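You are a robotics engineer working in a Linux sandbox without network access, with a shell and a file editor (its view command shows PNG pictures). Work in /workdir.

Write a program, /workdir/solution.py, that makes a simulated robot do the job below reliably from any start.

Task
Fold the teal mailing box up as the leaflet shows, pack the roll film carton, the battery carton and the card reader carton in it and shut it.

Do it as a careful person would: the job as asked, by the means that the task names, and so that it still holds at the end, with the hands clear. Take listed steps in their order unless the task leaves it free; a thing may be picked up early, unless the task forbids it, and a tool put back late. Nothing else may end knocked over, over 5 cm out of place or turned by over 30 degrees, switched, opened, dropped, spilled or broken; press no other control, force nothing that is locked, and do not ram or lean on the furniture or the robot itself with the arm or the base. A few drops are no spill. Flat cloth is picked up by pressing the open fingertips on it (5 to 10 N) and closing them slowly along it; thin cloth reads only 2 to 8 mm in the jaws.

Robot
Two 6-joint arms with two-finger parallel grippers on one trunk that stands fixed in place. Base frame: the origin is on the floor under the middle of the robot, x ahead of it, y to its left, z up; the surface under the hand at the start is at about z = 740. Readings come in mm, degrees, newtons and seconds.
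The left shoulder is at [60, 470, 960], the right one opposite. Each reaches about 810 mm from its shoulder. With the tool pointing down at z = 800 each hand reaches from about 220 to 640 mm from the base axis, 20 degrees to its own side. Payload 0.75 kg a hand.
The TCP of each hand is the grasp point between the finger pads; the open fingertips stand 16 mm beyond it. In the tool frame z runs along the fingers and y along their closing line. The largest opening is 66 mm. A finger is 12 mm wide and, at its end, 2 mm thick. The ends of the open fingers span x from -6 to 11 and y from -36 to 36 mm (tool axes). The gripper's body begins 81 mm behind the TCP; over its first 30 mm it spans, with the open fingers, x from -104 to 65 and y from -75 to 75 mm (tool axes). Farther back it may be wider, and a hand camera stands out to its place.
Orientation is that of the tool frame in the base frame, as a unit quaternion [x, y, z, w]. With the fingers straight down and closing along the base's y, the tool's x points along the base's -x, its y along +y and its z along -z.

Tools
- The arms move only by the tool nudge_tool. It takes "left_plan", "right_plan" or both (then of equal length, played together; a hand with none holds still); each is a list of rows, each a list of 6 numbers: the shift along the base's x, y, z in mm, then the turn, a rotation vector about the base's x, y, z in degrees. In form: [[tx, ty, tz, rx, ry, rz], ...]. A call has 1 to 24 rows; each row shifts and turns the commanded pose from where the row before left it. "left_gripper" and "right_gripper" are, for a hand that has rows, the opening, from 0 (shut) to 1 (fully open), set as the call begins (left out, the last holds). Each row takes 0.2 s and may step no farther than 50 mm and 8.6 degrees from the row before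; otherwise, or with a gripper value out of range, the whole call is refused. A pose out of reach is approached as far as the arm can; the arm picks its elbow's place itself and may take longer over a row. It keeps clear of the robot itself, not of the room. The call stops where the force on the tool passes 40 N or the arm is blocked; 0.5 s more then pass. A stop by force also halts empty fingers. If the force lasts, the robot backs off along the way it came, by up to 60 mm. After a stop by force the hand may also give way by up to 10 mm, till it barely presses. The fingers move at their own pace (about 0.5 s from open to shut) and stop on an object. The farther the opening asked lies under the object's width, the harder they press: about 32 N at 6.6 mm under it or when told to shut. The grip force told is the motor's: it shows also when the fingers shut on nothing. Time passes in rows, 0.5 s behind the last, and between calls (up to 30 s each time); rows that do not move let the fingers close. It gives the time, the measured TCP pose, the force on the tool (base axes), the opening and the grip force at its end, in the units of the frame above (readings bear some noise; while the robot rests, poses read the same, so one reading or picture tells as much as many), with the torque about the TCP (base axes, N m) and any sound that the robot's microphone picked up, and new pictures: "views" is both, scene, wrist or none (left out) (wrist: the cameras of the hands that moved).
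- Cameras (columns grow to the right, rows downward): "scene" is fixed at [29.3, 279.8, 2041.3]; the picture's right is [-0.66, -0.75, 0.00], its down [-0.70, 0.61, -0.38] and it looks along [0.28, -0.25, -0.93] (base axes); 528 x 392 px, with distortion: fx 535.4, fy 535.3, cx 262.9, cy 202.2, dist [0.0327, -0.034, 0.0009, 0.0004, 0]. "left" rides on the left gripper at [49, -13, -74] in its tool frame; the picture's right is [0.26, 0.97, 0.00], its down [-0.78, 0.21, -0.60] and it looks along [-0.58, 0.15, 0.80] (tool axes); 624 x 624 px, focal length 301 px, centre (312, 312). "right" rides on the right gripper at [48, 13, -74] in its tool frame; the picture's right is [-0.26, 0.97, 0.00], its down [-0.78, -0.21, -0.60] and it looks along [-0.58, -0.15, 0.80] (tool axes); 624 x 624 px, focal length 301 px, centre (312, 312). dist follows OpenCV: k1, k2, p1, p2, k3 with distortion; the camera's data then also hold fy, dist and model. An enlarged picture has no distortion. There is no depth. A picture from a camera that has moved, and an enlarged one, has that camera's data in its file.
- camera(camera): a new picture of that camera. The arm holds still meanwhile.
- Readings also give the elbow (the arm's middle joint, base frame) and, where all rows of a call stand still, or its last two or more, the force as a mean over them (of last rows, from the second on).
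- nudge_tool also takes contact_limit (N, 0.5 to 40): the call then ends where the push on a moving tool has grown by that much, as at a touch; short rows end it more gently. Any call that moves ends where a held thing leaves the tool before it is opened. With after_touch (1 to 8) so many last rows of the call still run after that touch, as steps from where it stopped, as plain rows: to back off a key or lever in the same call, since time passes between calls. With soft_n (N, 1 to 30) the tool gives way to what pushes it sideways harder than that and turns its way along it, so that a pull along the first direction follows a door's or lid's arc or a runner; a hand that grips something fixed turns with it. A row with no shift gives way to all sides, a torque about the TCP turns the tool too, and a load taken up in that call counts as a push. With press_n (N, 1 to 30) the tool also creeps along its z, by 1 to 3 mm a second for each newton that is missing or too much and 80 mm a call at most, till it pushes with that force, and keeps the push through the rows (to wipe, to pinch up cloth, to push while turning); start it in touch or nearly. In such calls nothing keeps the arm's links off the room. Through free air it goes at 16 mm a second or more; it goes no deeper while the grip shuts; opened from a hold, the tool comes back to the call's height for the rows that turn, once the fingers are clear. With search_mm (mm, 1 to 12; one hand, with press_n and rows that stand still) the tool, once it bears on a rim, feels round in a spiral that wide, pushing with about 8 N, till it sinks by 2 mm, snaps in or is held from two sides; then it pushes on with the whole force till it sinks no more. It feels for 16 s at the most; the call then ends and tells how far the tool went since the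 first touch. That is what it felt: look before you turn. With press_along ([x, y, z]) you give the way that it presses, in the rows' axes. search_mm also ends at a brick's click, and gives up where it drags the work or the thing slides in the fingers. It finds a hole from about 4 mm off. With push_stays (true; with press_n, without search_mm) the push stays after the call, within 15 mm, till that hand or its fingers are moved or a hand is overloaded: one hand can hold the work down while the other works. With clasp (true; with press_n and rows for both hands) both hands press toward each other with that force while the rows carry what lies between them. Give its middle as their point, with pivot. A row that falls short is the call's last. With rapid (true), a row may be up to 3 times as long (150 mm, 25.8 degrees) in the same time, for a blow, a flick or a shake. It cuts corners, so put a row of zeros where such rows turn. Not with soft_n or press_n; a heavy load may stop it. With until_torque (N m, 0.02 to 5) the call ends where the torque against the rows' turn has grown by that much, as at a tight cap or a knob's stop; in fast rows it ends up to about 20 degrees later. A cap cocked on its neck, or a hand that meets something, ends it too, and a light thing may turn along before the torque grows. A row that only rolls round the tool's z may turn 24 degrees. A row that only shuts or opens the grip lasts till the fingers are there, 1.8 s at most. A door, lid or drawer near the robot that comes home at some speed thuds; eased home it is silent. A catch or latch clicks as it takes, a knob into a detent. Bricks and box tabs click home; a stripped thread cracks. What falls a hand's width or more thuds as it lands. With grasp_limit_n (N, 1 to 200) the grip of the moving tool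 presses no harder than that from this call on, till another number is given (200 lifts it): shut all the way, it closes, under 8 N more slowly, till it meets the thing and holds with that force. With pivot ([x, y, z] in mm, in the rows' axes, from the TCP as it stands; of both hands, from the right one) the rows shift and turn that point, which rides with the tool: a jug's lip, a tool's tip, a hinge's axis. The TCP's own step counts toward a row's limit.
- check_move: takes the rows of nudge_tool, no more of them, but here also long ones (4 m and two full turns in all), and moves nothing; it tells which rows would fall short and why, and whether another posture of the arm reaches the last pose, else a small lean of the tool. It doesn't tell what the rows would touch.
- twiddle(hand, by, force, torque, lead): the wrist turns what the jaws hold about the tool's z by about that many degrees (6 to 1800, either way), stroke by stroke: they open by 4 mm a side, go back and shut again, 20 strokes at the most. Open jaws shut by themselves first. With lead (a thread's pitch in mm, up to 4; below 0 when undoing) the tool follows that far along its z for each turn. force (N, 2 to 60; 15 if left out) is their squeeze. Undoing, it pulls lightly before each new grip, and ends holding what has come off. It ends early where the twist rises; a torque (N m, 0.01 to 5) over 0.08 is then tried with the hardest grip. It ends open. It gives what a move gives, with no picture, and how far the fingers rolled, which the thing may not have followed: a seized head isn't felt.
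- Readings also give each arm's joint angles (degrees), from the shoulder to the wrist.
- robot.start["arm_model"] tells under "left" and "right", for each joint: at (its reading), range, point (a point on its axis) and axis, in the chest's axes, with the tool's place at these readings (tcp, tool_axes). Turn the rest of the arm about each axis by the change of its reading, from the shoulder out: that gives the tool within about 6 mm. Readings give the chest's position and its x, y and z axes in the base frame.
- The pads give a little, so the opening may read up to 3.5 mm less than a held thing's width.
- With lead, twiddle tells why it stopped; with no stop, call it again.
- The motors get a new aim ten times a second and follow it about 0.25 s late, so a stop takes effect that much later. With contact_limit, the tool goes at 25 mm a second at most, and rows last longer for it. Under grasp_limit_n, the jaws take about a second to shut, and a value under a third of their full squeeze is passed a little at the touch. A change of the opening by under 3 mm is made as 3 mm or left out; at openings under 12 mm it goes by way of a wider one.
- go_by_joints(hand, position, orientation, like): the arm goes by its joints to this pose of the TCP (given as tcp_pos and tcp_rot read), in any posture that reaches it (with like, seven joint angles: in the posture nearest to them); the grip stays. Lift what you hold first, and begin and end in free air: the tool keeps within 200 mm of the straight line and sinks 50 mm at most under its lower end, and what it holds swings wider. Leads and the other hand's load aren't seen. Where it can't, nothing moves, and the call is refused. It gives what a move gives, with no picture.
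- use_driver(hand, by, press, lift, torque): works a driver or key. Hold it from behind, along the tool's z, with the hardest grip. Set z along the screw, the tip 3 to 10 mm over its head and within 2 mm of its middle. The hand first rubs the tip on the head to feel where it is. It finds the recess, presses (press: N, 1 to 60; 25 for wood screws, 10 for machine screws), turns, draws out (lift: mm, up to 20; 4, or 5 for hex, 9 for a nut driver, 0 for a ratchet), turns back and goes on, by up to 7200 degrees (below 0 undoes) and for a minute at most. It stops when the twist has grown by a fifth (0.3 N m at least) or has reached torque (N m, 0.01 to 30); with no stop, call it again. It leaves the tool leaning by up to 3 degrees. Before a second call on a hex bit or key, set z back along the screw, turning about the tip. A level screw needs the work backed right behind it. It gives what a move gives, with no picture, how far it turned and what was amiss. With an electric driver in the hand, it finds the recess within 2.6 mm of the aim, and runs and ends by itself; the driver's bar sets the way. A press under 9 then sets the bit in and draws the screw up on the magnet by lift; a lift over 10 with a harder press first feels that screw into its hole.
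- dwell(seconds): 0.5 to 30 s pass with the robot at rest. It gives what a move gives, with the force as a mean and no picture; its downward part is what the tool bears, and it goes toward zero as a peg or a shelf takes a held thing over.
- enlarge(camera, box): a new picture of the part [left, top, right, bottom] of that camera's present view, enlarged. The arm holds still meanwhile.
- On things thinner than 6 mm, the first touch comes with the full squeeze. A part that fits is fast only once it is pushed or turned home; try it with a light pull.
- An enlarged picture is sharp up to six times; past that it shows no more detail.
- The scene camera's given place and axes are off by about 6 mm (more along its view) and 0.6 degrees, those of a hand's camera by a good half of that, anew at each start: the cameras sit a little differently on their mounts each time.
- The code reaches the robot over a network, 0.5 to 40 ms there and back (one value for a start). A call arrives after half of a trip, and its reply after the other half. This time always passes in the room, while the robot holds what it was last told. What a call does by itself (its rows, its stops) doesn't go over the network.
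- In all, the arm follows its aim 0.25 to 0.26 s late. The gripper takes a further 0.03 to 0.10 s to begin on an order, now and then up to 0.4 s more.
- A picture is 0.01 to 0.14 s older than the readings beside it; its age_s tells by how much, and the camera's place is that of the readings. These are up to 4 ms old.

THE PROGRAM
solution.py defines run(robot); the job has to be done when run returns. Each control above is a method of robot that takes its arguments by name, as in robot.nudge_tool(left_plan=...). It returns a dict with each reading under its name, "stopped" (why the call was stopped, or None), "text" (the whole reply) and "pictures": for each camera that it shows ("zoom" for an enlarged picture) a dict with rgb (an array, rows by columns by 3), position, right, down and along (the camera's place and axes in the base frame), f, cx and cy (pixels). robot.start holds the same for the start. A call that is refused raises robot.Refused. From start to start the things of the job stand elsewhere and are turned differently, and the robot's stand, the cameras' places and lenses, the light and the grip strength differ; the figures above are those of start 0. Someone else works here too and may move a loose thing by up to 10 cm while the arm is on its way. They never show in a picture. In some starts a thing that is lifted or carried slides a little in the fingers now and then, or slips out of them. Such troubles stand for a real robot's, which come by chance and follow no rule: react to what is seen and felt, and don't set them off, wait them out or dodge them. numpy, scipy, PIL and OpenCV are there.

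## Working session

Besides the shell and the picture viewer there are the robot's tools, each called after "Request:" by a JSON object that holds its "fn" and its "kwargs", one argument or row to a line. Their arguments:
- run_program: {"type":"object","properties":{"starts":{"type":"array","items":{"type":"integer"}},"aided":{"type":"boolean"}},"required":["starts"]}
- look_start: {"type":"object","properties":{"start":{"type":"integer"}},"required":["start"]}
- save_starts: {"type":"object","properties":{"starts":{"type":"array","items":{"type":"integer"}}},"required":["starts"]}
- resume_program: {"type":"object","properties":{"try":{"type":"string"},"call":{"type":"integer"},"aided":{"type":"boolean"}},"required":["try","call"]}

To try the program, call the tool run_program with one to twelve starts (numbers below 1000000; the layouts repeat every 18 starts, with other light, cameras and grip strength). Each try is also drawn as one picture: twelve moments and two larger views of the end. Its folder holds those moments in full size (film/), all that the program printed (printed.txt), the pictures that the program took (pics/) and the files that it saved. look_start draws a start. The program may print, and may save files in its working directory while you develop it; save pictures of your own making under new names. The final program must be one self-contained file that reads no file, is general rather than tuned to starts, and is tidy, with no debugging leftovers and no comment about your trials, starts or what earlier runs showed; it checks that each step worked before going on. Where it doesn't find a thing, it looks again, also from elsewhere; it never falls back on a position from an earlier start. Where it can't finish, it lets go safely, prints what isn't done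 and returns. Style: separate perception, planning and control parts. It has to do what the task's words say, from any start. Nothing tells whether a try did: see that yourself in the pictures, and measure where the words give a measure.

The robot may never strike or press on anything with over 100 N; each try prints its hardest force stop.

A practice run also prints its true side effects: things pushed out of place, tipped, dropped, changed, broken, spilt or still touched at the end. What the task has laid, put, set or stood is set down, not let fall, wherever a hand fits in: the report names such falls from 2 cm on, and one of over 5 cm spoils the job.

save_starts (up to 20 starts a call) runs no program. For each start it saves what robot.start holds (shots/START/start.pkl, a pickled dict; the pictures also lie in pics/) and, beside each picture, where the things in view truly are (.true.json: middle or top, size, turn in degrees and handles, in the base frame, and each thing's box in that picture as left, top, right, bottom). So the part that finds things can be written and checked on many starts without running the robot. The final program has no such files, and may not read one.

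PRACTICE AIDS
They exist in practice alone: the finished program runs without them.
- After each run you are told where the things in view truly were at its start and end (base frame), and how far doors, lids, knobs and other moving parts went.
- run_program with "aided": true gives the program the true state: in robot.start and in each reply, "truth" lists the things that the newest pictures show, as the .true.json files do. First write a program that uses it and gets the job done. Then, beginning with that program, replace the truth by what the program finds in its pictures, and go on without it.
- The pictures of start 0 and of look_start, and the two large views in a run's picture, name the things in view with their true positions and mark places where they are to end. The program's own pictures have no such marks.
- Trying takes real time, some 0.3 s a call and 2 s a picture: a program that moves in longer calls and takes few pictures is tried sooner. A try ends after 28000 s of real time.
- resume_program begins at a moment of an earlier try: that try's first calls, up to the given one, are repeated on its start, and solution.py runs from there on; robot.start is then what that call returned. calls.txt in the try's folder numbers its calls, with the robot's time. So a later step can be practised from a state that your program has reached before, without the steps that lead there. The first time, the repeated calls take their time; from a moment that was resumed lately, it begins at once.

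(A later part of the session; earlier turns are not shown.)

Request:
{"fn": "run_program", "kwargs": {
  "starts": [2,4,6,8,9,13,14,15],
  "aided": true
}}

```text
start 2: the program ran to its end; ended at 1676 s after 751 calls; force stops 1, the hardest at 40 N; side effects: none; picture: runs/055_start2/film.png
truly, at the start (base frame, mm): teal mailing box middle [366.0, 97.0, 741.0], turned -34.0 degrees; roll film carton middle [409.0, -200.0, 762.0], turned -96.0 degrees; teal mailing box inside top [367.0, 98.0, 743.0], turned -34.0 degrees; battery carton middle [492.0, -218.0, 759.0], turned -105.0 degrees; card reader carton middle [577.0, -229.0, 758.0], turned -97.0 degrees; mail order work board middle [493.0, -216.0, 744.0], turned -100.0 degrees; teal mailing box front wall middle [311.0, 15.0, 741.0], turned to -0.0 degrees (shut 90.0, open 0.0); teal mailing box right front ear middle [405.0, -47.0, 741.0], turned to -0.0 degrees (shut 90.0, open 0.0); white plug middle [500.0, -330.0, 745.0], turned -90.0 degrees; teal mailing box wall top middle [294.0, -10.0, 741.0], turned to -0.0 degrees (shut 90.0, open 0.0); teal mailing box left side middle [272.0, 160.0, 741.0], turned to -0.0 degrees (shut 90.0, open 0.0); teal mailing box left front ear middle [218.0, 79.0, 741.0], turned to -0.0 degrees (shut 90.0, open 0.0); teal mailing box inner wall middle [278.0, -34.0, 741.0], turned to -0.0 degrees (shut 90.0, open 0.0); teal mailing box back wall middle [421.0, 178.0, 741.0], turned to -0.0 degrees (shut 90.0, open 0.0); teal mailing box right side middle [460.0, 33.0, 741.0], turned to -0.0 degrees (shut 90.0, open 0.0); green plug middle [497.0, -364.0, 746.0], turned -90.0 degrees
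truly, at the end (base frame, mm): teal mailing box middle [325.0, 59.0, 741.0], turned 0.0 degrees; teal mailing box inside top [325.0, 61.0, 743.0], turned 0.0 degrees; yellow plug middle [489.0, -401.0, 747.0], turned -90.0 degrees; green plug middle [497.0, -364.0, 746.0], turned -90.0 degrees; white plug middle [500.0, -330.0, 745.0], turned -90.0 degrees; mail order work board middle [493.0, -215.0, 744.0], turned -100.0 degrees; teal mailing box back wall middle [325.0, 132.0, 768.0], turned to 87.7 degrees (shut 90.0, open 0.0); teal mailing box left back ear middle [268.0, 128.0, 768.0], turned to 89.5 degrees (shut 90.0, open 0.0); teal mailing box right back ear middle [383.0, 128.0, 768.0], turned to 89.5 degrees (shut 90.0, open 0.0)
truly, parts that move: teal mailing box front wall turns from 90 (shut) to 0 (open) degrees: -0 at the start, -0.1 to 95.6 on the way, 89.5 at the end; teal mailing box right front ear turns from 90 (shut) to 0 (open) degrees: -0 at the start, -8.2 to 145.1 on the way, 89.6 at the end; teal mailing box wall top turns from 90 (shut) to 0 (open) degrees: -0 at the start, -0 to 89.6 on the way, 89.6 at the end; teal mailing box left side turns from 90 (shut) to 0 (open) degrees: -0 at the start, -0 to 141.6 on the way, 89.7 at the end; teal mailing box left front ear turns from 90 (shut) to 0 (open) degrees: -0 at the start, -13 to 140.7 on the way, 89.6 at the end; teal mailing box inner wall turns from 90 (shut) to 0 (open) degrees: -0 at the start, -0 to 120.7 on the way, 90.8 at the end; teal mailing box back wall turns from 90 (shut) to 0 (open) degrees: -0 at the start, -1.8 to 90.5 on the way, 87.7 at the end; teal mailing box right side turns from 90 (shut) to 0 (open) degrees: -0 at the start, -0 to 139.4 on the way, 89.7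 at the end
While locking the inner wall: an ear is in the inner wall's way
While locking the inner wall: the hands find no way to share the work
While locking the inner wall: a move was cut short: stopped in row 2 (right hand): the force on the tool passed its limit at 40 N (the readings are from after the stop); the commanded pose is now the measured one
While locking the inner wall: the hands find no way to share the work
The box is folded, packed and shut.

start 4: the program ran to its end; ended at 1272 s after 602 calls; force stops 4, the hardest at 40 N; side effects: none; picture: runs/055_start4/film.png
truly, at the start (base frame, mm): teal mailing box middle [487.0, 131.0, 741.0], turned 26.0 degrees; roll film carton middle [401.0, -154.0, 762.0], turned -78.0 degrees; teal mailing box inside top [487.0, 133.0, 743.0], turned 26.0 degrees; battery carton middle [485.0, -145.0, 759.0], turned -87.0 degrees; card reader carton middle [569.0, -129.0, 758.0], turned -79.0 degrees; teal mailing box left back ear middle [343.0, 168.0, 741.0], turned to 0.0 degrees (shut 90.0, open 0.0); teal mailing box back wall middle [444.0, 219.0, 741.0], turned to -0.0 degrees (shut 90.0, open 0.0); teal mailing box left side middle [386.0, 81.0, 741.0], turned to -0.0 degrees (shut 90.0, open 0.0); teal mailing box left lid wing middle [310.0, 260.0, 741.0], turned to 0.0 degrees (shut 90.0, open 0.0); teal mailing box lid middle [403.0, 303.0, 741.0], turned to 0.0 degrees (shut 90.0, open 0.0); teal mailing box right back ear middle [545.0, 269.0, 741.0], turned to 0.0 degrees (shut 90.0, open 0.0); teal mailing box left front ear middle [429.0, -6.0, 741.0], turned to -0.0 degrees (shut 90.0, open 0.0); teal mailing box lid flap middle [363.0, 382.0, 741.0], turned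 to 0.0 degrees (shut 90.0, open 0.0); teal mailing box front wall middle [531.0, 43.0, 741.0], turned to -0.0 degrees (shut 90.0, open 0.0); teal mailing box right lid wing middle [493.0, 351.0, 741.0], turned to 0.0 degrees (shut 90.0, open 0.0); teal mailing box right side middle [589.0, 181.0, 741.0], turned to -0.0 degrees (shut 90.0, open 0.0)
truly, at the end (base frame, mm): teal mailing box middle [320.0, 96.0, 742.0], turned -8.0 degrees; roll film carton middle [401.0, -154.0, 762.0], turned -78.0 degrees; teal mailing box inside top [321.0, 98.0, 743.0], turned -8.0 degrees; battery carton middle [485.0, -145.0, 759.0], turned -87.0 degrees; card reader carton middle [569.0, -129.0, 758.0], turned -79.0 degrees; teal mailing box lid flap middle [361.0, 373.0, 742.0], turned to 0.1 degrees (shut 90.0, open 0.0); teal mailing box left lid wing middle [248.0, 303.0, 742.0], turned to 0.6 degrees (shut 90.0, open 0.0); teal mailing box lid middle [348.0, 285.0, 741.0], turned to 0.0 degrees (shut 90.0, open 0.0); teal mailing box right lid wing middle [449.0, 274.0, 742.0], turned to 0.4 degrees (shut 90.0, open 0.0); teal mailing box left back ear middle [264.0, 182.0, 775.0], turned to 71.9 degrees (shut 90.0, open 0.0); yellow plug middle [539.0, -351.0, 747.0], turned -90.0 degrees; teal mailing box back wall middle [335.0, 193.0, 742.0], turned to -0.0 degrees (shut 90.0, open 0.0); blue plug middle [550.0, 660.0, 746.0], turned -90.0 degrees; green plug middle [547.0, -314.0, 746.0], turned -90.0 degrees; teal mailing box right back ear middle [399.0, 161.0, 776.0], turned to 74.5 degrees (shut 90.0, open 0.0); white plug middle [550.0, -280.0, 745.0], turned -90.0 degrees
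truly, parts that move: teal mailing box left back ear turns from 90 (shut) to 0 (open) degrees: 0 at the start, -13.5 to 141.8 on the way, 71.9 at the end; teal mailing box back wall turns from 90 (shut) to 0 (open) degrees: -0 at the start, -1.1 to 0.2 on the way, -0 at the end; teal mailing box left side turns from 90 (shut) to 0 (open) degrees: -0 at the start, -0 to 142.1 on the way, 71.9 at the end; teal mailing box left lid wing turns from 90 (shut) to 0 (open) degrees: 0 at the start, 0 to 0.8 on the way, 0.6 at the end; teal mailing box lid turns from 90 (shut) to 0 (open) degrees: 0 at the start, -0.2 to 0.4 on the way, 0 at the end; teal mailing box right back ear turns from 90 (shut) to 0 (open) degrees: 0 at the start, -6 to 148 on the way, 74.5 at the end; teal mailing box left front ear turns from 90 (shut) to 0 (open) degrees: -0 at the start, -13.5 to 139.4 on the way, 96.2 at the end; teal mailing box lid flap turns from 90 (shut) to 0 (open) degrees: 0 at the start, 0 to 0.1 on the way, 0.1 at the end
While locking the inner wall: a move was cut short: stopped in row 2 (right hand): the force on the tool passed its limit at 40 N (the readings are from after the stop); the commanded pose is now the measured one
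While locking the inner wall: a move was cut short: stopped in row 2 (right hand): the force on the tool passed its limit at 40 N (the readings are from after the stop); the commanded pose is now the measured one
While locking the inner wall: an ear is in the inner wall's way
While locking the inner wall: a move was cut short: stopped in row 2 (right hand): the force on the tool passed its limit at 40 N (the readings are from after the stop); the commanded pose is now the measured one
While locking the inner wall: a move was cut short: stopped in row 2 (right hand): the force on the tool passed its limit at 40 N (the readings are from after the stop); the commanded pose is now the measured one
While locking the inner wall: an ear is in the inner wall's way
Not done: locking the inner wall, lifting the right wing, folding the right wing, lifting the left wing, folding the left wing, lifting the lid flap, folding the lid flap, squaring the right back ear, squaring the left back ear, raising the back wall, packing the roll film carton, packing the battery carton, packing the card reader carton, shutting the lid, pressing the front wall home

start 6: the program ran to its end; ended at 1308 s after 610 calls; force stops 0; side effects: none; picture: runs/055_start6/film.png
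truly, at the start (base frame, mm): teal mailing box middle [329.0, 103.0, 741.0], turned -32.0 degrees; roll film carton middle [537.0, -226.0, 762.0], turned 85.0 degrees; teal mailing box inside top [330.0, 105.0, 743.0], turned -32.0 degrees; battery carton middle [453.0, -209.0, 759.0], turned 76.0 degrees; card reader carton middle [368.0, -201.0, 758.0], turned 84.0 degrees; mail order work board middle [453.0, -212.0, 744.0], turned 81.0 degrees; white plug middle [450.0, -330.0, 745.0], turned -90.0 degrees; green plug middle [447.0, -364.0, 746.0], turned -90.0 degrees; teal mailing box left side middle [234.0, 164.0, 741.0], turned to -0.0 degrees (shut 90.0, open 0.0); yellow plug middle [439.0, -401.0, 747.0], turned -90.0 degrees; teal mailing box front wall middle [277.0, 20.0, 741.0], turned to -0.0 degrees (shut 90.0, open 0.0); teal mailing box left front ear middle [182.0, 81.0, 741.0], turned to -0.0 degrees (shut 90.0, open 0.0); teal mailing box wall top middle [261.0, -5.0, 741.0], turned to -0.0 degrees (shut 90.0, open 0.0); teal mailing box right front ear middle [373.0, -39.0, 741.0], turned to -0.0 degrees (shut 90.0, open 0.0); teal mailing box inner wall middle [246.0, -30.0, 741.0], turned to 0.0 degrees (shut 90.0, open 0.0); teal mailing box back wall middle [382.0, 186.0, 741.0], turned to -0.0 degrees (shut 90.0, open 0.0)
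truly, at the end (base frame, mm): teal mailing box middle [328.0, 97.0, 742.0], turned -4.0 degrees; roll film carton middle [537.0, -226.0, 762.0], turned 85.0 degrees; teal mailing box inside top [328.0, 99.0, 743.0], turned -4.0 degrees; battery carton middle [453.0, -209.0, 759.0], turned 76.0 degrees; card reader carton middle [368.0, -201.0, 758.0], turned 84.0 degrees; teal mailing box lid flap middle [349.0, 376.0, 742.0], turned to 0.0 degrees (shut 90.0, open 0.0); yellow plug middle [439.0, -401.0, 747.0], turned -90.0 degrees; green plug middle [447.0, -364.0, 746.0], turned -90.0 degrees; white plug middle [450.0, -330.0, 745.0], turned -90.0 degrees; teal mailing box left lid wing middle [241.0, 299.0, 742.0], turned to 0.3 degrees (shut 90.0, open 0.0); teal mailing box lid middle [342.0, 288.0, 742.0], turned to 0.0 degrees (shut 90.0, open 0.0); teal mailing box right lid wing middle [444.0, 284.0, 742.0], turned to 0.4 degrees (shut 90.0, open 0.0); mail order work board middle [453.0, -212.0, 744.0], turned 81.0 degrees; blue lead middle [620.0, 610.0, 743.0]; yellow lead middle [620.0, -400.0, 743.0]; red lead middle [620.0, 650.0, 743.0]
truly, parts that move: teal mailing box left side turns from 90 (shut) to 0 (open) degrees: -0 at the start, -0 to 141.6 on the way, 72 at the end; teal mailing box front wall turns from 90 (shut) to 0 (open) degrees: -0 at the start, -0.1 to 95.5 on the way, 52.3 at the end; teal mailing box left front ear turns from 90 (shut) to 0 (open) degrees: -0 at the start, -12.8 to 142.6 on the way, 98.8 at the end; teal mailing box wall top turns from 90 (shut) to 0 (open) degrees: -0 at the start, -0 to 11.3 on the way, 1.1 at the end; teal mailing box right front ear turns from 90 (shut) to 0 (open) degrees: -0 at the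 start, -7.4 to 142.3 on the way, 73.4 at the end; teal mailing box inner wall turns from 90 (shut) to 0 (open) degrees: 0 at the start, 0 to 95 on the way, 49.3 at the end; teal mailing box back wall turns from 90 (shut) to 0 (open) degrees: -0 at the start, -1 to 0.4 on the way, -0 at the end; teal mailing box left lid wing turns from 90 (shut) to 0 (open) degrees: 0 at the start, 0 to 0.3 on the way, 0.3 at the end
While lifting the right side wall: the edge has slipped out of the fingers
While lifting the inner wall: the edge has slipped out of the fingers
While locking the inner wall: an ear is in the inner wall's way
While locking the inner wall: the hands find no way to share the work
While locking the inner wall: an ear is in the inner wall's way
While locking the inner wall: an ear is in the inner wall's way
While locking the inner wall: an ear is in the inner wall's way
While locking the inner wall: an ear is in the inner wall's way
Not done: locking the inner wall, lifting the right wing, folding the right wing, lifting the left wing, folding the left wing, lifting the lid flap, folding the lid flap, squaring the right back ear, squaring the left back ear, raising the back wall, packing the roll film carton, packing the battery carton, packing the card reader carton, shutting the lid, pressing the front wall home

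start 8: the program ran to its end; ended at 1283 s after 597 calls; force stops 1, the hardest at 40 N; side effects: none; picture: runs/055_start8/film.png
truly, at the start (base frame, mm): teal mailing box middle [382.0, 172.0, 741.0], turned -18.0 degrees; roll film carton middle [508.0, -153.0, 762.0], turned 81.0 degrees; teal mailing box inside top [383.0, 173.0, 743.0], turned -18.0 degrees; battery carton middle [425.0, -132.0, 759.0], turned 72.0 degrees; card reader carton middle [341.0, -118.0, 758.0], turned 80.0 degrees; mail order work board middle [425.0, -135.0, 744.0], turned 77.0 degrees; white plug middle [500.0, -280.0, 745.0], turned -90.0 degrees; green plug middle [497.0, -314.0, 746.0], turned -90.0 degrees; teal mailing box left side middle [275.0, 207.0, 741.0], turned to -0.0 degrees (shut 90.0, open 0.0); teal mailing box front wall middle [352.0, 78.0, 741.0], turned to -0.0 degrees (shut 90.0, open 0.0); teal mailing box left front ear middle [245.0, 114.0, 741.0], turned to -0.0 degrees (shut 90.0, open 0.0); yellow plug middle [489.0, -351.0, 747.0], turned -90.0 degrees; teal mailing box wall top middle [342.0, 50.0, 741.0], turned to -0.0 degrees (shut 90.0, open 0.0); teal mailing box inner wall middle [333.0, 22.0, 741.0], turned to -0.0 degrees (shut 90.0, open 0.0); teal mailing box back wall middle [413.0, 265.0, 741.0], turned to -0.0 degrees (shut 90.0, open 0.0); teal mailing box left back ear middle [306.0, 300.0, 741.0], turned to 0.0 degrees (shut 90.0, open 0.0)
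truly, at the end (base frame, mm): teal mailing box middle [329.0, 95.0, 742.0], turned -7.0 degrees; roll film carton middle [508.0, -153.0, 762.0], turned 81.0 degrees; teal mailing box inside top [329.0, 97.0, 743.0], turned -7.0 degrees; battery carton middle [426.0, -131.0, 759.0], turned 72.0 degrees; card reader carton middle [342.0, -116.0, 758.0], turned 80.0 degrees; teal mailing box lid flap middle [363.0, 373.0, 742.0], turned to 0.0 degrees (shut 90.0, open 0.0); teal mailing box left lid wing middle [252.0, 301.0, 742.0], turned to 0.5 degrees (shut 90.0, open 0.0); teal mailing box lid middle [352.0, 285.0, 741.0], turned to 0.0 degrees (shut 90.0, open 0.0); yellow plug middle [489.0, -351.0, 747.0], turned -90.0 degrees; teal mailing box right lid wing middle [454.0, 275.0, 742.0], turned to 0.3 degrees (shut 90.0, open 0.0); blue plug middle [500.0, 660.0, 746.0], turned -90.0 degrees; green plug middle [497.0, -314.0, 746.0], turned -90.0 degrees; teal mailing box left back ear middle [271.0, 178.0, 776.0], turned to 75.4 degrees (shut 90.0, open 0.0); white plug middle [500.0, -280.0, 745.0], turned -90.0 degrees; red plug middle [500.0, 700.0, 746.0], turned -90.0 degrees; teal mailing box back wall middle [341.0, 193.0, 742.0], turned to -0.0 degrees (shut 90.0, open 0.0)
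truly, parts that move: teal mailing box left side turns from 90 (shut) to 0 (open) degrees: -0 at the start, -0 to 140.7 on the way, 71.3 at the end; teal mailing box front wall turns from 90 (shut) to 0 (open) degrees: -0 at the start, -0.3 to 95.1 on the way, 52.6 at the end; teal mailing box left front ear turns from 90 (shut) to 0 (open) degrees: -0 at the start, -10.8 to 140.7 on the way, 73.9 at the end; teal mailing box wall top turns from 90 (shut) to 0 (open) degrees: -0 at the start, -0.7 to 12.1 on the way, 1.3 at the end; teal mailing box inner wall turns from 90 (shut) to 0 (open) degrees: -0 at the start, -0 to 105.8 on the way, 57.7 at the end; teal mailing box back wall turns from 90 (shut) to 0 (open) degrees: -0 at the start, -1 to 0.2 on the way, -0 at the end; teal mailing box left back ear turns from 90 (shut) to 0 (open) degrees: 0 at the start, -10.8 to 148.4 on the way, 75.4 at the end; teal mailing box left lid wing turns from 90 (shut) to 0 (open) degrees: 0 at the start, 0 to 0.6 on the way, 0.5 at the end
While creasing the inner wall: a move was cut short: stopped in row 10 (right hand): the force on the tool passed its limit at 40 N (the readings are from after the stop); the commanded pose is now the measured one
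While locking the inner wall: an ear is in the inner wall's way
While locking the inner wall: the hands find no way to share the work
While locking the inner wall: an ear is in the inner wall's way
While locking the inner wall: an ear is in the inner wall's way
While locking the inner wall: an ear is in the inner wall's way
While locking the inner wall: an ear is in the inner wall's way
Not done: locking the inner wall, lifting the right wing, folding the right wing, lifting the left wing, folding the left wing, lifting the lid flap, folding the lid flap, squaring the right back ear, squaring the left back ear, raising the back wall, packing the roll film carton, packing the battery carton, packing the card reader carton, shutting the lid, pressing the front wall home

start 9: the program ran to its end; ended at 1021 s after 480 calls; force stops 4, the hardest at 40 N; side effects: none; picture: runs/055_start9/film.png
truly, at the start (base frame, mm): teal mailing box middle [394.0, 89.0, 741.0], turned -24.0 degrees; roll film carton middle [463.0, -272.0, 762.0], turned 89.0 degrees; teal mailing box inside top [395.0, 90.0, 743.0], turned -24.0 degrees; battery carton middle [378.0, -262.0, 759.0], turned 80.0 degrees; card reader carton middle [293.0, -260.0, 758.0], turned 88.0 degrees; mail order work board middle [378.0, -265.0, 744.0], turned 85.0 degrees; white plug middle [500.0, -380.0, 745.0], turned -90.0 degrees; green plug middle [497.0, -414.0, 746.0], turned -90.0 degrees; teal mailing box front wall middle [354.0, -1.0, 741.0], turned to -0.0 degrees (shut 90.0, open 0.0); teal mailing box wall top middle [342.0, -29.0, 741.0], turned to -0.0 degrees (shut 90.0, open 0.0); yellow plug middle [489.0, -451.0, 747.0], turned -90.0 degrees; teal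 mailing box left front ear middle [251.0, 45.0, 741.0], turned to -0.0 degrees (shut 90.0, open 0.0); teal mailing box inner wall middle [330.0, -55.0, 741.0], turned to -0.0 degrees (shut 90.0, open 0.0); teal mailing box left side middle [290.0, 135.0, 741.0], turned to -0.0 degrees (shut 90.0, open 0.0); teal mailing box right front ear middle [457.0, -47.0, 741.0], turned to -0.0 degrees (shut 90.0, open 0.0); teal mailing box right side middle [497.0, 43.0, 741.0], turned to -0.0 degrees (shut 90.0, open 0.0)
truly, at the end (base frame, mm): teal mailing box middle [322.0, 100.0, 742.0], turned -7.0 degrees; roll film carton middle [463.0, -272.0, 762.0], turned 89.0 degrees; teal mailing box inside top [322.0, 102.0, 743.0], turned -7.0 degrees; battery carton middle [378.0, -262.0, 759.0], turned 80.0 degrees; card reader carton middle [293.0, -260.0, 758.0], turned 88.0 degrees; teal mailing box lid flap middle [355.0, 378.0, 742.0], turned to 0.0 degrees (shut 90.0, open 0.0); teal mailing box left lid wing middle [244.0, 306.0, 742.0], turned to 0.7 degrees (shut 90.0, open 0.0); yellow plug middle [489.0, -451.0, 747.0], turned -90.0 degrees; green plug middle [497.0, -414.0, 746.0], turned -90.0 degrees; teal mailing box lid middle [345.0, 290.0, 742.0], turned to 0.0 degrees (shut 90.0, open 0.0); white plug middle [500.0, -380.0, 745.0], turned -90.0 degrees; blue plug middle [500.0, 560.0, 746.0], turned -90.0 degrees; mail order work board middle [378.0, -265.0, 744.0], turned 85.0 degrees; red plug middle [500.0, 600.0, 746.0], turned -90.0 degrees; teal mailing box right lid wing middle [446.0, 281.0, 742.0], turned to 0.5 degrees (shut 90.0, open 0.0); teal mailing box left back ear middle [263.0, 184.0, 776.0], turned to 74.5 degrees (shut 90.0, open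 0.0)
truly, parts that move: teal mailing box front wall turns from 90 (shut) to 0 (open) degrees: -0 at the start, -0.1 to 94.9 on the way, 53 at the end; teal mailing box wall top turns from 90 (shut) to 0 (open) degrees: -0 at the start, -0.3 to 11 on the way, 1.4 at the end; teal mailing box left front ear turns from 90 (shut) to 0 (open) degrees: -0 at the start, -11.7 to 144.9 on the way, 74.3 at the end; teal mailing box inner wall turns from 90 (shut) to 0 (open) degrees: -0 at the start, -0 to 105.7 on the way, 55.9 at the end; teal mailing box left side turns from 90 (shut) to 0 (open) degrees: -0 at the start, -0 to 141.1 on the way, 71.6 at the end; teal mailing box right front ear turns from 90 (shut) to 0 (open) degrees: -0 at the start, -9.9 to 142.1 on the way, 74.1 at the end; teal mailing box right side turns from 90 (shut) to 0 (open) degrees: -0 at the start, -0 to 140.2 on the way, 71.3 at the end; teal mailing box left lid wing turns from 90 (shut) to 0 (open) degrees: 0 at the start, 0 to 0.7 on the way, 0.7 at the end
While creasing the inner wall: a move was cut short: stopped in row 10 (right hand): the force on the tool passed its limit at 40 N (the readings are from after the stop); the commanded pose is now the measured one
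While locking the inner wall: a move was cut short: stopped in row 2 (right hand): the force on the tool passed its limit at 40 N (the readings are from after the stop); the commanded pose is now the measured one
While locking the inner wall: a move was cut short: stopped in row 2 (right hand): the force on the tool passed its limit at 40 N (the readings are from after the stop); the commanded pose is now the measured one
While locking the inner wall: an ear is in the inner wall's way
While locking the inner wall: the hands find no way to share the work
While locking the inner wall: an ear is in the inner wall's way
While locking the inner wall: a move was cut short: stopped in row 2 (right hand): the force on the tool passed its limit at 40 N (the readings are from after the stop); the commanded pose is now the measured one
Not done: locking the inner wall, lifting the right wing, folding the right wing, lifting the left wing, folding the left wing, lifting the lid flap, folding the lid flap, squaring the right back ear, squaring the left back ear, raising the back wall, packing the roll film carton, packing the battery carton, packing the card reader carton, shutting the lid, pressing the front wall home

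start 13: the program ran to its end; ended at 1321 s after 580 calls; force stops 1, the hardest at 40 N; side effects: none; picture: runs/055_start13/film.png
truly, at the start (base frame, mm): teal mailing box middle [341.0, 126.0, 741.0], turned -11.0 degrees; roll film carton middle [502.0, -159.0, 762.0], turned 93.0 degrees; teal mailing box inside top [341.0, 128.0, 743.0], turned -11.0 degrees; battery carton middle [417.0, -155.0, 759.0], turned 84.0 degrees; card reader carton middle [332.0, -159.0, 758.0], turned 92.0 degrees; mail order work board middle [417.0, -158.0, 744.0], turned 89.0 degrees; white plug middle [450.0, -280.0, 745.0], turned -90.0 degrees; teal mailing box front wall middle [323.0, 29.0, 741.0], turned to -0.0 degrees (shut 90.0, open 0.0); teal mailing box back wall middle [359.0, 223.0, 741.0], turned to -0.0 degrees (shut 90.0, open 0.0); teal mailing box left side middle [230.0, 147.0, 741.0], turned to -0.0 degrees (shut 90.0, open 0.0); green plug middle [447.0, -314.0, 746.0], turned -90.0 degrees; teal mailing box right side middle [452.0, 105.0, 741.0], turned to -0.0 degrees (shut 90.0, open 0.0); teal mailing box wall top middle [317.0, 0.0, 741.0], turned to -0.0 degrees (shut 90.0, open 0.0); teal mailing box left front ear middle [212.0, 51.0, 741.0], turned to -0.0 degrees (shut 90.0, open 0.0); yellow plug middle [439.0, -351.0, 747.0], turned -90.0 degrees; teal mailing box left back ear middle [248.0, 243.0, 741.0], turned to 0.0 degrees (shut 90.0, open 0.0)
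truly, at the end (base frame, mm): teal mailing box middle [327.0, 33.0, 741.0], turned 0.0 degrees; teal mailing box inside top [327.0, 35.0, 743.0], turned 0.0 degrees; yellow plug middle [439.0, -351.0, 747.0], turned -90.0 degrees; green plug middle [447.0, -314.0, 746.0], turned -90.0 degrees; white plug middle [450.0, -280.0, 745.0], turned -90.0 degrees; blue lead middle [620.0, 660.0, 743.0]; red lead middle [620.0, 700.0, 743.0]; mail order work board middle [418.0, -157.0, 744.0], turned 89.0 degrees; yellow lead middle [620.0, -350.0, 743.0]
truly, parts that move: teal mailing box front wall turns from 90 (shut) to 0 (open) degrees: -0 at the start, -0.1 to 97 on the way, 89.5 at the end; teal mailing box back wall turns from 90 (shut) to 0 (open) degrees: -0 at the start, -2.8 to 90.5 on the way, 87.8 at the end; teal mailing box left side turns from 90 (shut) to 0 (open) degrees: -0 at the start, -0 to 142.3 on the way, 89.7 at the end; teal mailing box right side turns from 90 (shut) to 0 (open) degrees: -0 at the start, -0 to 139.6 on the way, 89.7 at the end; teal mailing box wall top turns from 90 (shut) to 0 (open) degrees: -0 at the start, -0.4 to 89.5 on the way, 89 at the end; teal mailing box left front ear turns from 90 (shut) to 0 (open) degrees: -0 at the start, -14 to 145.9 on the way, 89.6 at the end; teal mailing box left back ear turns from 90 (shut) to 0 (open) degrees: 0 at the start, -14 to 172 on the way, 89.5 at the end; teal mailing box lid flap turns from 90 (shut) to 0 (open) degrees: 0 at the start, 0 to 116.7 on the way, 83.8 at the end
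While locking the inner wall: a move was cut short: stopped in row 2 (right hand): the force on the tool passed its limit at 40 N (the readings are from after the stop); the commanded pose is now the measured one
While locking the inner wall: a pose was out of the left hand's reach
The box is folded, packed and shut.

start 14: the program ran to its end; ended at 1337 s after 605 calls; force stops 2, the hardest at 43 N; side effects: none; picture: runs/055_start14/film.png
truly, at the start (base frame, mm): teal mailing box middle [398.0, 127.0, 741.0], turned 25.0 degrees; roll film carton middle [542.0, -146.0, 762.0], turned 103.0 degrees; teal mailing box inside top [397.0, 129.0, 743.0], turned 25.0 degrees; battery carton middle [457.0, -157.0, 759.0], turned 94.0 degrees; card reader carton middle [374.0, -175.0, 758.0], turned 102.0 degrees; mail order work board middle [458.0, -160.0, 744.0], turned 99.0 degrees; teal mailing box left front ear middle [336.0, -9.0, 741.0], turned to -0.0 degrees (shut 90.0, open 0.0); white plug middle [550.0, -280.0, 745.0], turned -90.0 degrees; teal mailing box inner wall middle [464.0, -16.0, 741.0], turned to -0.0 degrees (shut 90.0, open 0.0); green plug middle [547.0, -314.0, 746.0], turned -90.0 degrees; teal mailing box wall top middle [452.0, 11.0, 741.0], turned to -0.0 degrees (shut 90.0, open 0.0); teal mailing box left side middle [295.0, 79.0, 741.0], turned to -0.0 degrees (shut 90.0, open 0.0); teal mailing box left back ear middle [254.0, 168.0, 741.0], turned to 0.0 degrees (shut 90.0, open 0.0); teal mailing box back wall middle [356.0, 216.0, 741.0], turned to -0.0 degrees (shut 90.0, open 0.0); yellow plug middle [539.0, -351.0, 747.0], turned -90.0 degrees; teal mailing box front wall middle [439.0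, 38.0, 741.0], turned to -0.0 degrees (shut 90.0, open 0.0)
truly, at the end (base frame, mm): teal mailing box middle [334.0, 44.0, 741.0], turned -1.0 degrees; teal mailing box inside top [334.0, 45.0, 743.0], turned -1.0 degrees; yellow plug middle [539.0, -351.0, 747.0], turned -90.0 degrees; green plug middle [547.0, -314.0, 746.0], turned -90.0 degrees; blue plug middle [550.0, 660.0, 746.0], turned -90.0 degrees; white plug middle [550.0, -280.0, 745.0], turned -90.0 degrees; red plug middle [550.0, 700.0, 746.0], turned -90.0 degrees; teal mailing box back wall middle [335.0, 116.0, 768.0], turned to 87.6 degrees (shut 90.0, open 0.0); teal mailing box left back ear middle [277.0, 113.0, 768.0], turned to 89.5 degrees (shut 90.0, open 0.0); mail order work board middle [458.0, -160.0, 744.0], turned 99.0 degrees; teal mailing box right back ear middle [392.0, 111.0, 768.0], turned to 89.5 degrees (shut 90.0, open 0.0)
truly, parts that move: teal mailing box left front ear turns from 90 (shut) to 0 (open) degrees: -0 at the start, -12.8 to 142.1 on the way, 89.6 at the end; teal mailing box inner wall turns from 90 (shut) to 0 (open) degrees: -0 at the start, -0 to 123 on the way, 90.6 at the end; teal mailing box wall top turns from 90 (shut) to 0 (open) degrees: -0 at the start, -0.2 to 89.9 on the way, 89.8 at the end; teal mailing box left side turns from 90 (shut) to 0 (open) degrees: -0 at the start, -0 to 141.8 on the way, 89.6 at the end; teal mailing box left back ear turns from 90 (shut) to 0 (open) degrees: 0 at the start, -12.8 to 172 on the way, 89.5 at the end; teal mailing box back wall turns from 90 (shut) to 0 (open) degrees: -0 at the start, -1.3 to 90.5 on the way, 87.6 at the end; teal mailing box front wall turns from 90 (shut) to 0 (open)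 degrees: -0 at the start, -0.4 to 96.9 on the way, 89.5 at the end; teal mailing box lid flap turns from 90 (shut) to 0 (open) degrees: 0 at the start, 0 to 115.2 on the way, 85.8 at the end
While lifting the left side wall: a move was cut short: stopped in row 4 (left hand): the force on the tool passed its limit at 40 N (the readings are from after the stop); the commanded pose is now the measured one
While locking the inner wall: an ear is in the inner wall's way
While lifting the left wing: a move was cut short: stopped in row 5 (left hand): the force on the tool passed its limit at 43 N (the readings are from after the stop); the commanded pose is now the measured one
While lifting the lid flap: the edge has slipped out of the fingers
The box is folded, packed and shut.

start 15: the program ran to its end; ended at 1327 s after 604 calls; force stops 2, the hardest at 40 N; side effects: none; picture: runs/055_start15/film.png
truly, at the start (base frame, mm): teal mailing box middle [346.0, 163.0, 741.0], turned -180.0 degrees; roll film carton middle [329.0, -221.0, 762.0], turned -79.0 degrees; teal mailing box inside top [346.0, 161.0, 743.0], turned -180.0 degrees; battery carton middle [414.0, -214.0, 759.0], turned -88.0 degrees; card reader carton middle [498.0, -199.0, 758.0], turned -80.0 degrees; mail order work board middle [413.0, -211.0, 744.0], turned -83.0 degrees; teal mailing box lid flap middle [348.0, -117.0, 741.0], turned to 0.0 degrees (shut 90.0, open 0.0); white plug middle [500.0, -330.0, 745.0], turned -90.0 degrees; teal mailing box lid middle [347.0, -29.0, 741.0], turned to 0.0 degrees (shut 90.0, open 0.0); teal mailing box right side middle [232.0, 162.0, 741.0], turned to -0.0 degrees (shut 90.0, open 0.0); teal mailing box right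 back ear middle [233.0, 64.0, 741.0], turned to 0.0 degrees (shut 90.0, open 0.0); teal mailing box left lid wing middle [449.0, -31.0, 741.0], turned to 0.0 degrees (shut 90.0, open 0.0); green plug middle [497.0, -364.0, 746.0], turned -90.0 degrees; teal mailing box back wall middle [346.0, 64.0, 741.0], turned to -0.0 degrees (shut 90.0, open 0.0); teal mailing box right lid wing middle [245.0, -33.0, 741.0], turned to 0.0 degrees (shut 90.0, open 0.0); teal mailing box right front ear middle [232.0, 259.0, 741.0], turned to -0.0 degrees (shut 90.0, open 0.0)
truly, at the end (base frame, mm): teal mailing box middle [330.0, 94.0, 742.0], turned -9.0 degrees; roll film carton middle [329.0, -221.0, 762.0], turned -79.0 degrees; teal mailing box inside top [330.0, 96.0, 743.0], turned -9.0 degrees; battery carton middle [414.0, -214.0, 759.0], turned -88.0 degrees; card reader carton middle [498.0, -199.0, 758.0], turned -80.0 degrees; teal mailing box lid flap middle [372.0, 370.0, 742.0], turned to 0.2 degrees (shut 90.0, open 0.0); blue plug middle [500.0, 610.0, 746.0], turned -90.0 degrees; red plug middle [500.0, 650.0, 746.0], turned -90.0 degrees; yellow plug middle [489.0, -401.0, 747.0], turned -90.0 degrees; teal mailing box left lid wing middle [258.0, 302.0, 742.0], turned to 0.8 degrees (shut 90.0, open 0.0); green plug middle [497.0, -364.0, 746.0], turned -90.0 degrees; white plug middle [500.0, -330.0, 745.0], turned -90.0 degrees; teal mailing box lid middle [359.0, 283.0, 742.0], turned to 0.1 degrees (shut 90.0, open 0.0); mail order work board middle [413.0, -211.0, 744.0], turned -83.0 degrees; teal mailing box right lid wing middle [460.0, 271.0, 742.0], turned to 0.4 degrees (shut 90.0, open 0.0); teal mailing box left back ear middle [274.0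, 181.0, 775.0], turned to 72.2 degrees (shut 90.0, open 0.0)
truly, parts that move: teal mailing box lid flap turns from 90 (shut) to 0 (open) degrees: 0 at the start, 0 to 0.4 on the way, 0.2 at the end; teal mailing box lid turns from 90 (shut) to 0 (open) degrees: 0 at the start, -0.4 to 0.2 on the way, 0.1 at the end; teal mailing box right side turns from 90 (shut) to 0 (open) degrees: -0 at the start, -0 to 139.1 on the way, 70.7 at the end; teal mailing box right back ear turns from 90 (shut) to 0 (open) degrees: 0 at the start, -7.5 to 146.7 on the way, 74.4 at the end; teal mailing box left lid wing turns from 90 (shut) to 0 (open) degrees: 0 at the start, 0 to 0.9 on the way, 0.8 at the end; teal mailing box back wall turns from 90 (shut) to 0 (open) degrees: -0 at the start, -1 to 0.3 on the way, -0 at the end; teal mailing box right lid wing turns from 90 (shut) to 0 (open) degrees: 0 at the start, 0 to 0.6 on the way, 0.4 at the end; teal mailing box right front ear turns from 90 (shut) to 0 (open) degrees: -0 at the start, -7.5 to 146.7 on the way, 74.2 at the end
While sliding the box: a pose was out of the right hand's reach
While lifting the left side wall: a move was cut short: stopped in row 4 (left hand): the force on the tool passed its limit at 40 N (the readings are from after the stop); the commanded pose is now the measured one
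While raising the front wall: a move was cut short: stopped in row 1 (left hand): the force on the tool passed its limit at 40 N (the readings are from after the stop); the commanded pose is now the measured one
While locking the inner wall: an ear is in the inner wall's way
While locking the inner wall: the hands find no way to share the work
While locking the inner wall: an ear is in the inner wall's way
While locking the inner wall: an ear is in the inner wall's way
While locking the inner wall: an ear is in the inner wall's way
While locking the inner wall: an ear is in the inner wall's way
Not done: locking the inner wall, lifting the right wing, folding the right wing, lifting the left wing, folding the left wing, lifting the lid flap, folding the lid flap, squaring the right back ear, squaring the left back ear, raising the back wall, packing the roll film carton, packing the battery carton, packing the card reader carton, shutting the lid, pressing the front wall home
```

```bash
cd /workdir; cat lg.sh cl.sh; ./lg.sh 055_start6 'locking the inner wall 1' 30 230 | ./cl.sh
```

```text
#!/bin/bash
# lg.sh RUN 'start pattern' nlines
awk -v pat="$2" '$0 ~ pat {p=1} p' runs/$1/log.txt | grep -v -e "stops so far" -e " drag " | sed -e 's/(the readings.*//' -e 's/ real=[0-9]*//' | cut -c1-${4:-200} | head -${3:-40}
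#!/bin/bash
sed -e 's/earB.=7[0-9] \?//g' -e 's/earF.=7[0-9] \?//g' -e 's/side.=\(6[5-9]\|7[0-2]\) \?//g' -e 's/grip+press+ease/earpress/' -e 's/ (the readings.*//'
== #249 t=600 locking the inner wall 1
  worth 3.4
  #253 press L[-3 30 3] e[-3 -0 0] F[3 -1 19] o0.0 T 325 120 -7 front=25 inner=45 sideL=62 
  #254 press_harder L[-4 29 3] e[-3 -1 0] F[5 -3 23] o0.0 T 325 120 -7 front=25 inner=45 sideL=62 
  #256 tip R[49 -132 64] e[3 1 7] F[-3 -6 2] o23.9 T 325 120 -7 front=37 inner=55 sideL=62 top=3
  #257 tip R[48 -109 76] e[2 0 5] F[-6 -15 1] o43.4 T 325 120 -7 front=56 inner=62 sideL=62 top=5
  #258 tip R[48 -70 67] e[2 2 11] F[7 16 5] o65.1 T 325 120 -7 front=84 inner=71 earFL=101 sideL=64 earFR=100 top=6
  #262 earpress L[-60 81 53] e[-0 -2 2] F[1 -1 4] o26.0 T 325 120 -7 front=82 inner=73 earFL=100 sideL=64 earFR=99 top=6
  #263 earpress L[-61 81 51] e[-1 -2 0] F[-0 1 3] o2.8 T 325 119 -6 front=82 inner=73 earFL=99 earFR=99 top=6
  #264 earpress L[-43 82 38] e[0 -1 0] F[8 -7 -2] o1.9 T 323 120 -5/2 front=82 inner=74 earFL=89 sideL=90 earFR=98 top=6
  #265 earpress L[-45 82 40] e[-1 -1 2] F[6 -6 -6] o26.0 T 325 121 -5 front=81 inner=73 earFL=86 sideL=74 earFR=96 top=7
  #268 earpress L[58 82 52] e[-1 -1 2] F[2 -1 2] o26.0 T 325 121 -5 front=80 inner=74 earFL=86 earFR=95 top=7
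  #269 earpress L[59 82 51] e[-0 -0 1] F[1 -1 5] o2.8 T 325 119 -6 front=81 inner=74 earFL=86 earFR=95 top=7
  #270 earpress L[40 83 37] e[-3 0 -1] F[-3 -0 -9] o1.9 T 326 120 -6/1 front=80 inner=76 earFL=86 earFR=89 sideR=91 top=7
  #271 earpress L[43 81 40] e[-0 -1 2] F[1 0 -6] o26.0 T 326 120 -6 front=79 inner=76 earFL=86 earFR=86 sideR=73 top=7
  #274 press L[-2 99 3] e[-2 -1 0] F[3 -1 19] o0.0 T 326 120 -6 front=78 inner=76 earFL=85 earFR=85 top=7
  #275 press_harder L[-1 99 3] e[-1 -1 0] F[5 -2 29] o0.0 T 326 120 -6 front=78 inner=76 earFL=85 earFR=85 top=7
  #276 roll_front R[50 -54 57] e[4 1 8] F[-6 -13 8] o65.1 T 326 120 -6 front=94 inner=74 earFL=110 sideL=76 earFR=111 sideR=75 top=7
  #277 roll_front R[51 -52 55] e[4 3 19] F[-8 -18 18] o64.2 T 326 120 -6 front=96 inner=72 earFL=113 sideL=76 earFR=114 sideR=76 top=10
  #278 roll_front R[51 -47 55] e[4 8 30] F[-9 -20 22] o54.2 T 326 120 -6 front=95 inner=74 earFL=113 sideL=77 earFR=114 sideR=77 top=10
  #279 roll_front R[51 -45 56] e[5 12 38] F[-8 -14 22] o46.2 T 326 120 -6 front=94 inner=81 earFL=112 sideL=78 earFR=113 sideR=78 top=6
  #280 lean_on L[-2 100 3] e[-2 -1 0] F[-2 3 -0] o0.0 T 326 120 -6 front=94 inner=82 earFL=112 sideL=78 earFR=113 sideR=78 top=6
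  #281 back R[49 -102 103] e[3 -1 1] F[8 15 -1] o64.2 T 326 144 -4 front=52 inner=45 
PRINT While locking the inner wall: an ear is in the inner wall's way
  #284 fit 0.91 as 0.03 box [321.1 141.9] -4.6 front=52 top=3 inner=47 sideL=73 | T 326 144 -4 
== #284 t=666 sliding the box 0 (array([320., 110.]), -10)
  #291 settle L[-12 121 3] e[-1 -3 0] F[1 -2 6] o0.0 R[6 35 7] e[4 -4 0] F[3 -2 -0] o0.0 T 330 114 -6 front=49 
  #292 settle L[-11 122 3] e[-1 -3 0] F[-1 -2 8] o0.0 R[-3 37 7] e[-5 -2 0] F[2 1 -1] o0.0 T 331 115 -6 front=49 
  #293 settle L[-11 122 3] e[-1 -3 0] F[-1 -4 10] o0.0 R[2 36 7] e[-0 -3 1] F[-1 -6 -0] o0.0 T 331 115 -6 front=49 
  #297 fit 0.85 as 0.02 box [325.  113.2] -5.9 front=40 top=18 inner=112 sideL=73 | T 331 115 -6 
```

```bash
cd /workdir && ./lg.sh 055_start9 'locking the inner wall 1' 24 230 | ./cl.sh; echo; ./lg.sh 054_start11 'locking the inner wall 1' 30 230 | ./cl.sh
```

```text
== #207 t=488 locking the inner wall 1
  worth 5.5
  #210 press L[1 31 4] e[1 1 1] F[1 -0 19] o0.0 T 317 120 -8 front=26 inner=46 sideL=64 
  #211 press_harder L[1 31 4] e[1 1 1] F[1 2 24] o0.0 T 317 120 -8 front=26 inner=46 sideL=64 
  #213 tip R[48 -129 64] e[2 2 5] F[-6 -14 1] o23.8 T 317 120 -8 front=39 inner=56 sideL=64 top=2
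  #214 tip R[47 -108 73] e[1 1 2] F[-5 -15 1] o43.3 T 317 120 -8 front=60 inner=61 sideL=64 top=4
  #215 tip R[47 -68 63] e[1 3 8] F[7 17 3] o64.7 T 317 120 -8 front=92 inner=66 earFL=111 earFR=110 top=5
  #218 earpress L[-59 82 53] e[1 0 1] F[2 -1 4] o26.1 T 317 120 -8 front=91 inner=68 earFL=109 earFR=108 top=5
  #219 earpress L[-59 82 52] e[1 1 0] F[0 -0 6] o2.7 T 317 120 -8 front=91 inner=68 earFL=109 earFR=108 top=5
  #220 earpress L[-40 83 39] e[3 1 0] F[7 -5 -2] o2.0 T 315 121 -8/1 front=90 inner=69 earFL=90 sideL=91 earFR=107 top=5
  #221 earpress L[-40 82 40] e[3 1 1] F[3 -2 -0] o25.7 T 318 123 -7 front=88 inner=69 earFL=89 sideL=76 earFR=103 top=5
  #225 earpress L[58 83 50] e[1 1 0] F[1 -1 3] o25.7 T 318 123 -7 front=88 inner=70 earFL=89 earFR=103 top=5
  #226 earpress L[59 84 49] e[2 2 -1] F[1 0 4] o2.7 T 318 123 -8 front=88 inner=70 earFL=89 earFR=102 top=5
  #227 earpress L[41 84 34] e[-2 2 -4] F[-0 -1 -8] o2.0 T 318 122 -7 front=87 inner=71 earFL=89 earFR=90 sideR=91 top=5
  #228 earpress L[41 84 34] e[-3 2 -4] F[-2 1 -0] o25.7 T 318 123 -7 front=87 inner=71 earFL=89 earFR=89 sideR=76 top=5
  #232 press L[2 101 4] e[1 0 1] F[3 -0 28] o0.0 T 318 122 -7 front=86 inner=71 earFL=88 earFR=88 sideR=75 top=6
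  #233 press_harder L[2 101 4] e[2 1 1] F[4 -1 29] o0.0 T 318 122 -7 front=86 inner=71 earFL=88 earFR=88 sideR=75 top=6
  #234 roll_front R[51 -59 58] e[5 -4 10] F[-10 -31 18] o62.4 T 319 124 -6 front=92 inner=70 earFL=99 earFR=99 sideR=76 top=10
  #235 !! stopped in row 2 (right hand): the force on the tool passed its limit at 40 N 
  #235 roll_front R[52 -56 56] e[6 -1 20] F[-4 -11 2] o64.4 T 320 124 -6 front=92 inner=74 earFL=99 earFR=99 sideR=77 top=10
  #236 lean_on L[2 103 4] e[-0 0 0] F[1 0 22] o0.0 T 320 124 -6 front=92 inner=74 earFL=99 earFR=99 sideR=77 top=9
  #237 back R[45 -101 96] e[-1 -0 -6] F[7 16 -3] o64.4 T 320 124 -6 front=61 inner=51 top=2
PRINT While locking the inner wall: a move was cut short: stopped in row 2 (right hand): the force on the tool passed its limit at 40 N 
  #242 fit 0.88 as 0.03 box [325.2 120.2] -6.7 front=50 top=3 inner=44 | T 321 124 -6 

== #232 t=564 locking the inner wall 1
  worth 5.9
  #235 press L[-0 25 5] e[-2 -1 0] F[3 0 17] o0.0 T 325 112 -8 front=25 inner=47 
  #236 press_harder L[-0 25 5] e[-2 -1 0] F[5 -0 26] o0.0 T 325 112 -8 front=25 inner=47 
  #238 tip R[48 -131 61] e[1 2 3] F[-6 -13 2] o23.7 T 325 113 -8 front=38 inner=58 top=3
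  #239 tip R[47 -109 72] e[1 1 1] F[-6 -15 1] o43.5 T 325 113 -8 front=57 inner=65 top=5
  #240 tip R[48 -60 61] e[1 3 5] F[-7 -13 7] o65.1 T 325 113 -8 front=93 inner=71 earFL=115 earFR=116 top=6
  #243 earpress L[-56 81 48] e[-2 -1 -1] F[0 -1 4] o26.1 T 325 113 -8 front=93 inner=72 earFL=117 earFR=117 top=6
  #244 earpress L[-57 80 47] e[-2 -1 -1] F[-2 3 4] o2.4 T 325 112 -8 front=93 inner=73 earFL=117 earFR=118 top=6
  #245 earpress L[-44 81 36] e[-1 -1 -2] F[6 -6 -9] o1.8 T 325 112 -8 front=92 inner=71 earFL=122 sideL=86 earFR=117 top=9
  #246 earpress L[-44 82 38] e[-1 -0 0] F[5 -3 -5] o25.8 T 325 112 -7 front=92 inner=72 earFL=100 sideL=80 earFR=117 top=8
  #250 earpress L[57 80 50] e[-1 -1 -1] F[1 -0 3] o25.8 T 325 112 -7 front=91 inner=75 earFL=96 earFR=119 top=8
  #251 earpress L[57 80 49] e[-2 -0 -2] F[-6 3 2] o2.4 T 325 112 -7 front=91 inner=76 earFL=95 earFR=119 top=8
  #252 earpress L[40 82 36] e[-3 1 -3] F[-2 0 -7] o1.8 T 325 112 -6 front=90 inner=82 earFL=90 earFR=90 sideR=91 top=8
  #253 earpress L[41 81 38] e[-2 1 -0] F[2 -2 -5] o25.8 T 325 112 -6 front=89 inner=83 earFL=89 earFR=89 sideR=78 top=8
  #257 press L[-0 100 4] e[-0 -0 1] F[2 3 26] o0.0 T 325 111 -7 front=89 inner=85 earFL=89 earFR=89 sideR=78 top=8
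  #258 press_harder L[-0 100 3] e[-0 -0 0] F[2 3 30] o0.0 T 325 111 -7 front=89 inner=85 earFL=89 earFR=89 sideR=78 top=8
  #259 roll_front R[48 -57 49] e[2 -1 0] F[-7 -18 8] o64.2 T 325 111 -7 front=91 inner=87 earFL=92 earFR=92 sideR=79 top=8
  #260 roll_front R[49 -53 43] e[3 2 8] F[-6 -14 13] o64.5 T 325 111 -7 front=91 inner=93 earFL=92 earFR=92 sideR=79 top=8
  #261 roll_front R[49 -50 40] e[3 5 15] F[-7 -15 16] o54.6 T 325 111 -7 front=91 inner=98 earFL=91 earFR=91 sideR=80 top=10
  #262 roll_front R[49 -51 37] e[3 6 19] F[-9 -21 19] o45.0 T 325 111 -7 front=90 inner=106 earFL=90 earFR=90 sideR=81 top=10
  #263 roll_front R[49 -54 35] e[3 8 17] F[-6 -12 13] o39.3 T 325 111 -7 front=90 inner=110 earFL=90 earFR=90 sideR=82 top=13
  #264 pinch R[48 -58 34] e[2 9 15] F[-1 -2 7] o31.5 T 324 111 -7 front=90 inner=114 earFL=90 earFR=90 sideR=84 top=20
  #266 lean_on R[48 -63 31] e[2 4 11] F[6 10 18] o21.3 T 324 111 -7 front=90 inner=117 earFL=90 sideL=86 earFR=90 sideR=86 top=34
  #269 press L[-68 -69 59] e[-2 -1 -1] F[2 -5 20] o0.0 T 325 113 -7 front=90 inner=118 earFL=90 sideL=88 earFR=90 sideR=88 top=61
  #270 press_harder L[-68 -69 58] e[-2 -1 -2] F[3 -7 24] o0.0 T 325 113 -7 front=90 inner=114 earFL=90 sideL=88 earFR=90 sideR=88 top=66
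  #271 press_harder L[-68 -69 58] e[-2 -1 -2] F[1 0 26] o0.0 T 325 113 -7 front=90 inner=108 earFL=90 sideL=88 earFR=90 sideR=88 top=72
  #272 !! heard: click, click
  #272 lean_on R[48 -68 21] e[2 -0 2] F[-4 -13 12] o9.3 T 325 113 -7 front=90 inner=98 earFL=90 sideL=89 earFR=90 sideR=89 top=83
  #273 lean_on R[47 -68 16] e[1 -1 -4] F[5 13 13] o9.6 T 325 113 -8 front=90 inner=95 earFL=90 sideL=89 earFR=90 sideR=89 top=86
```

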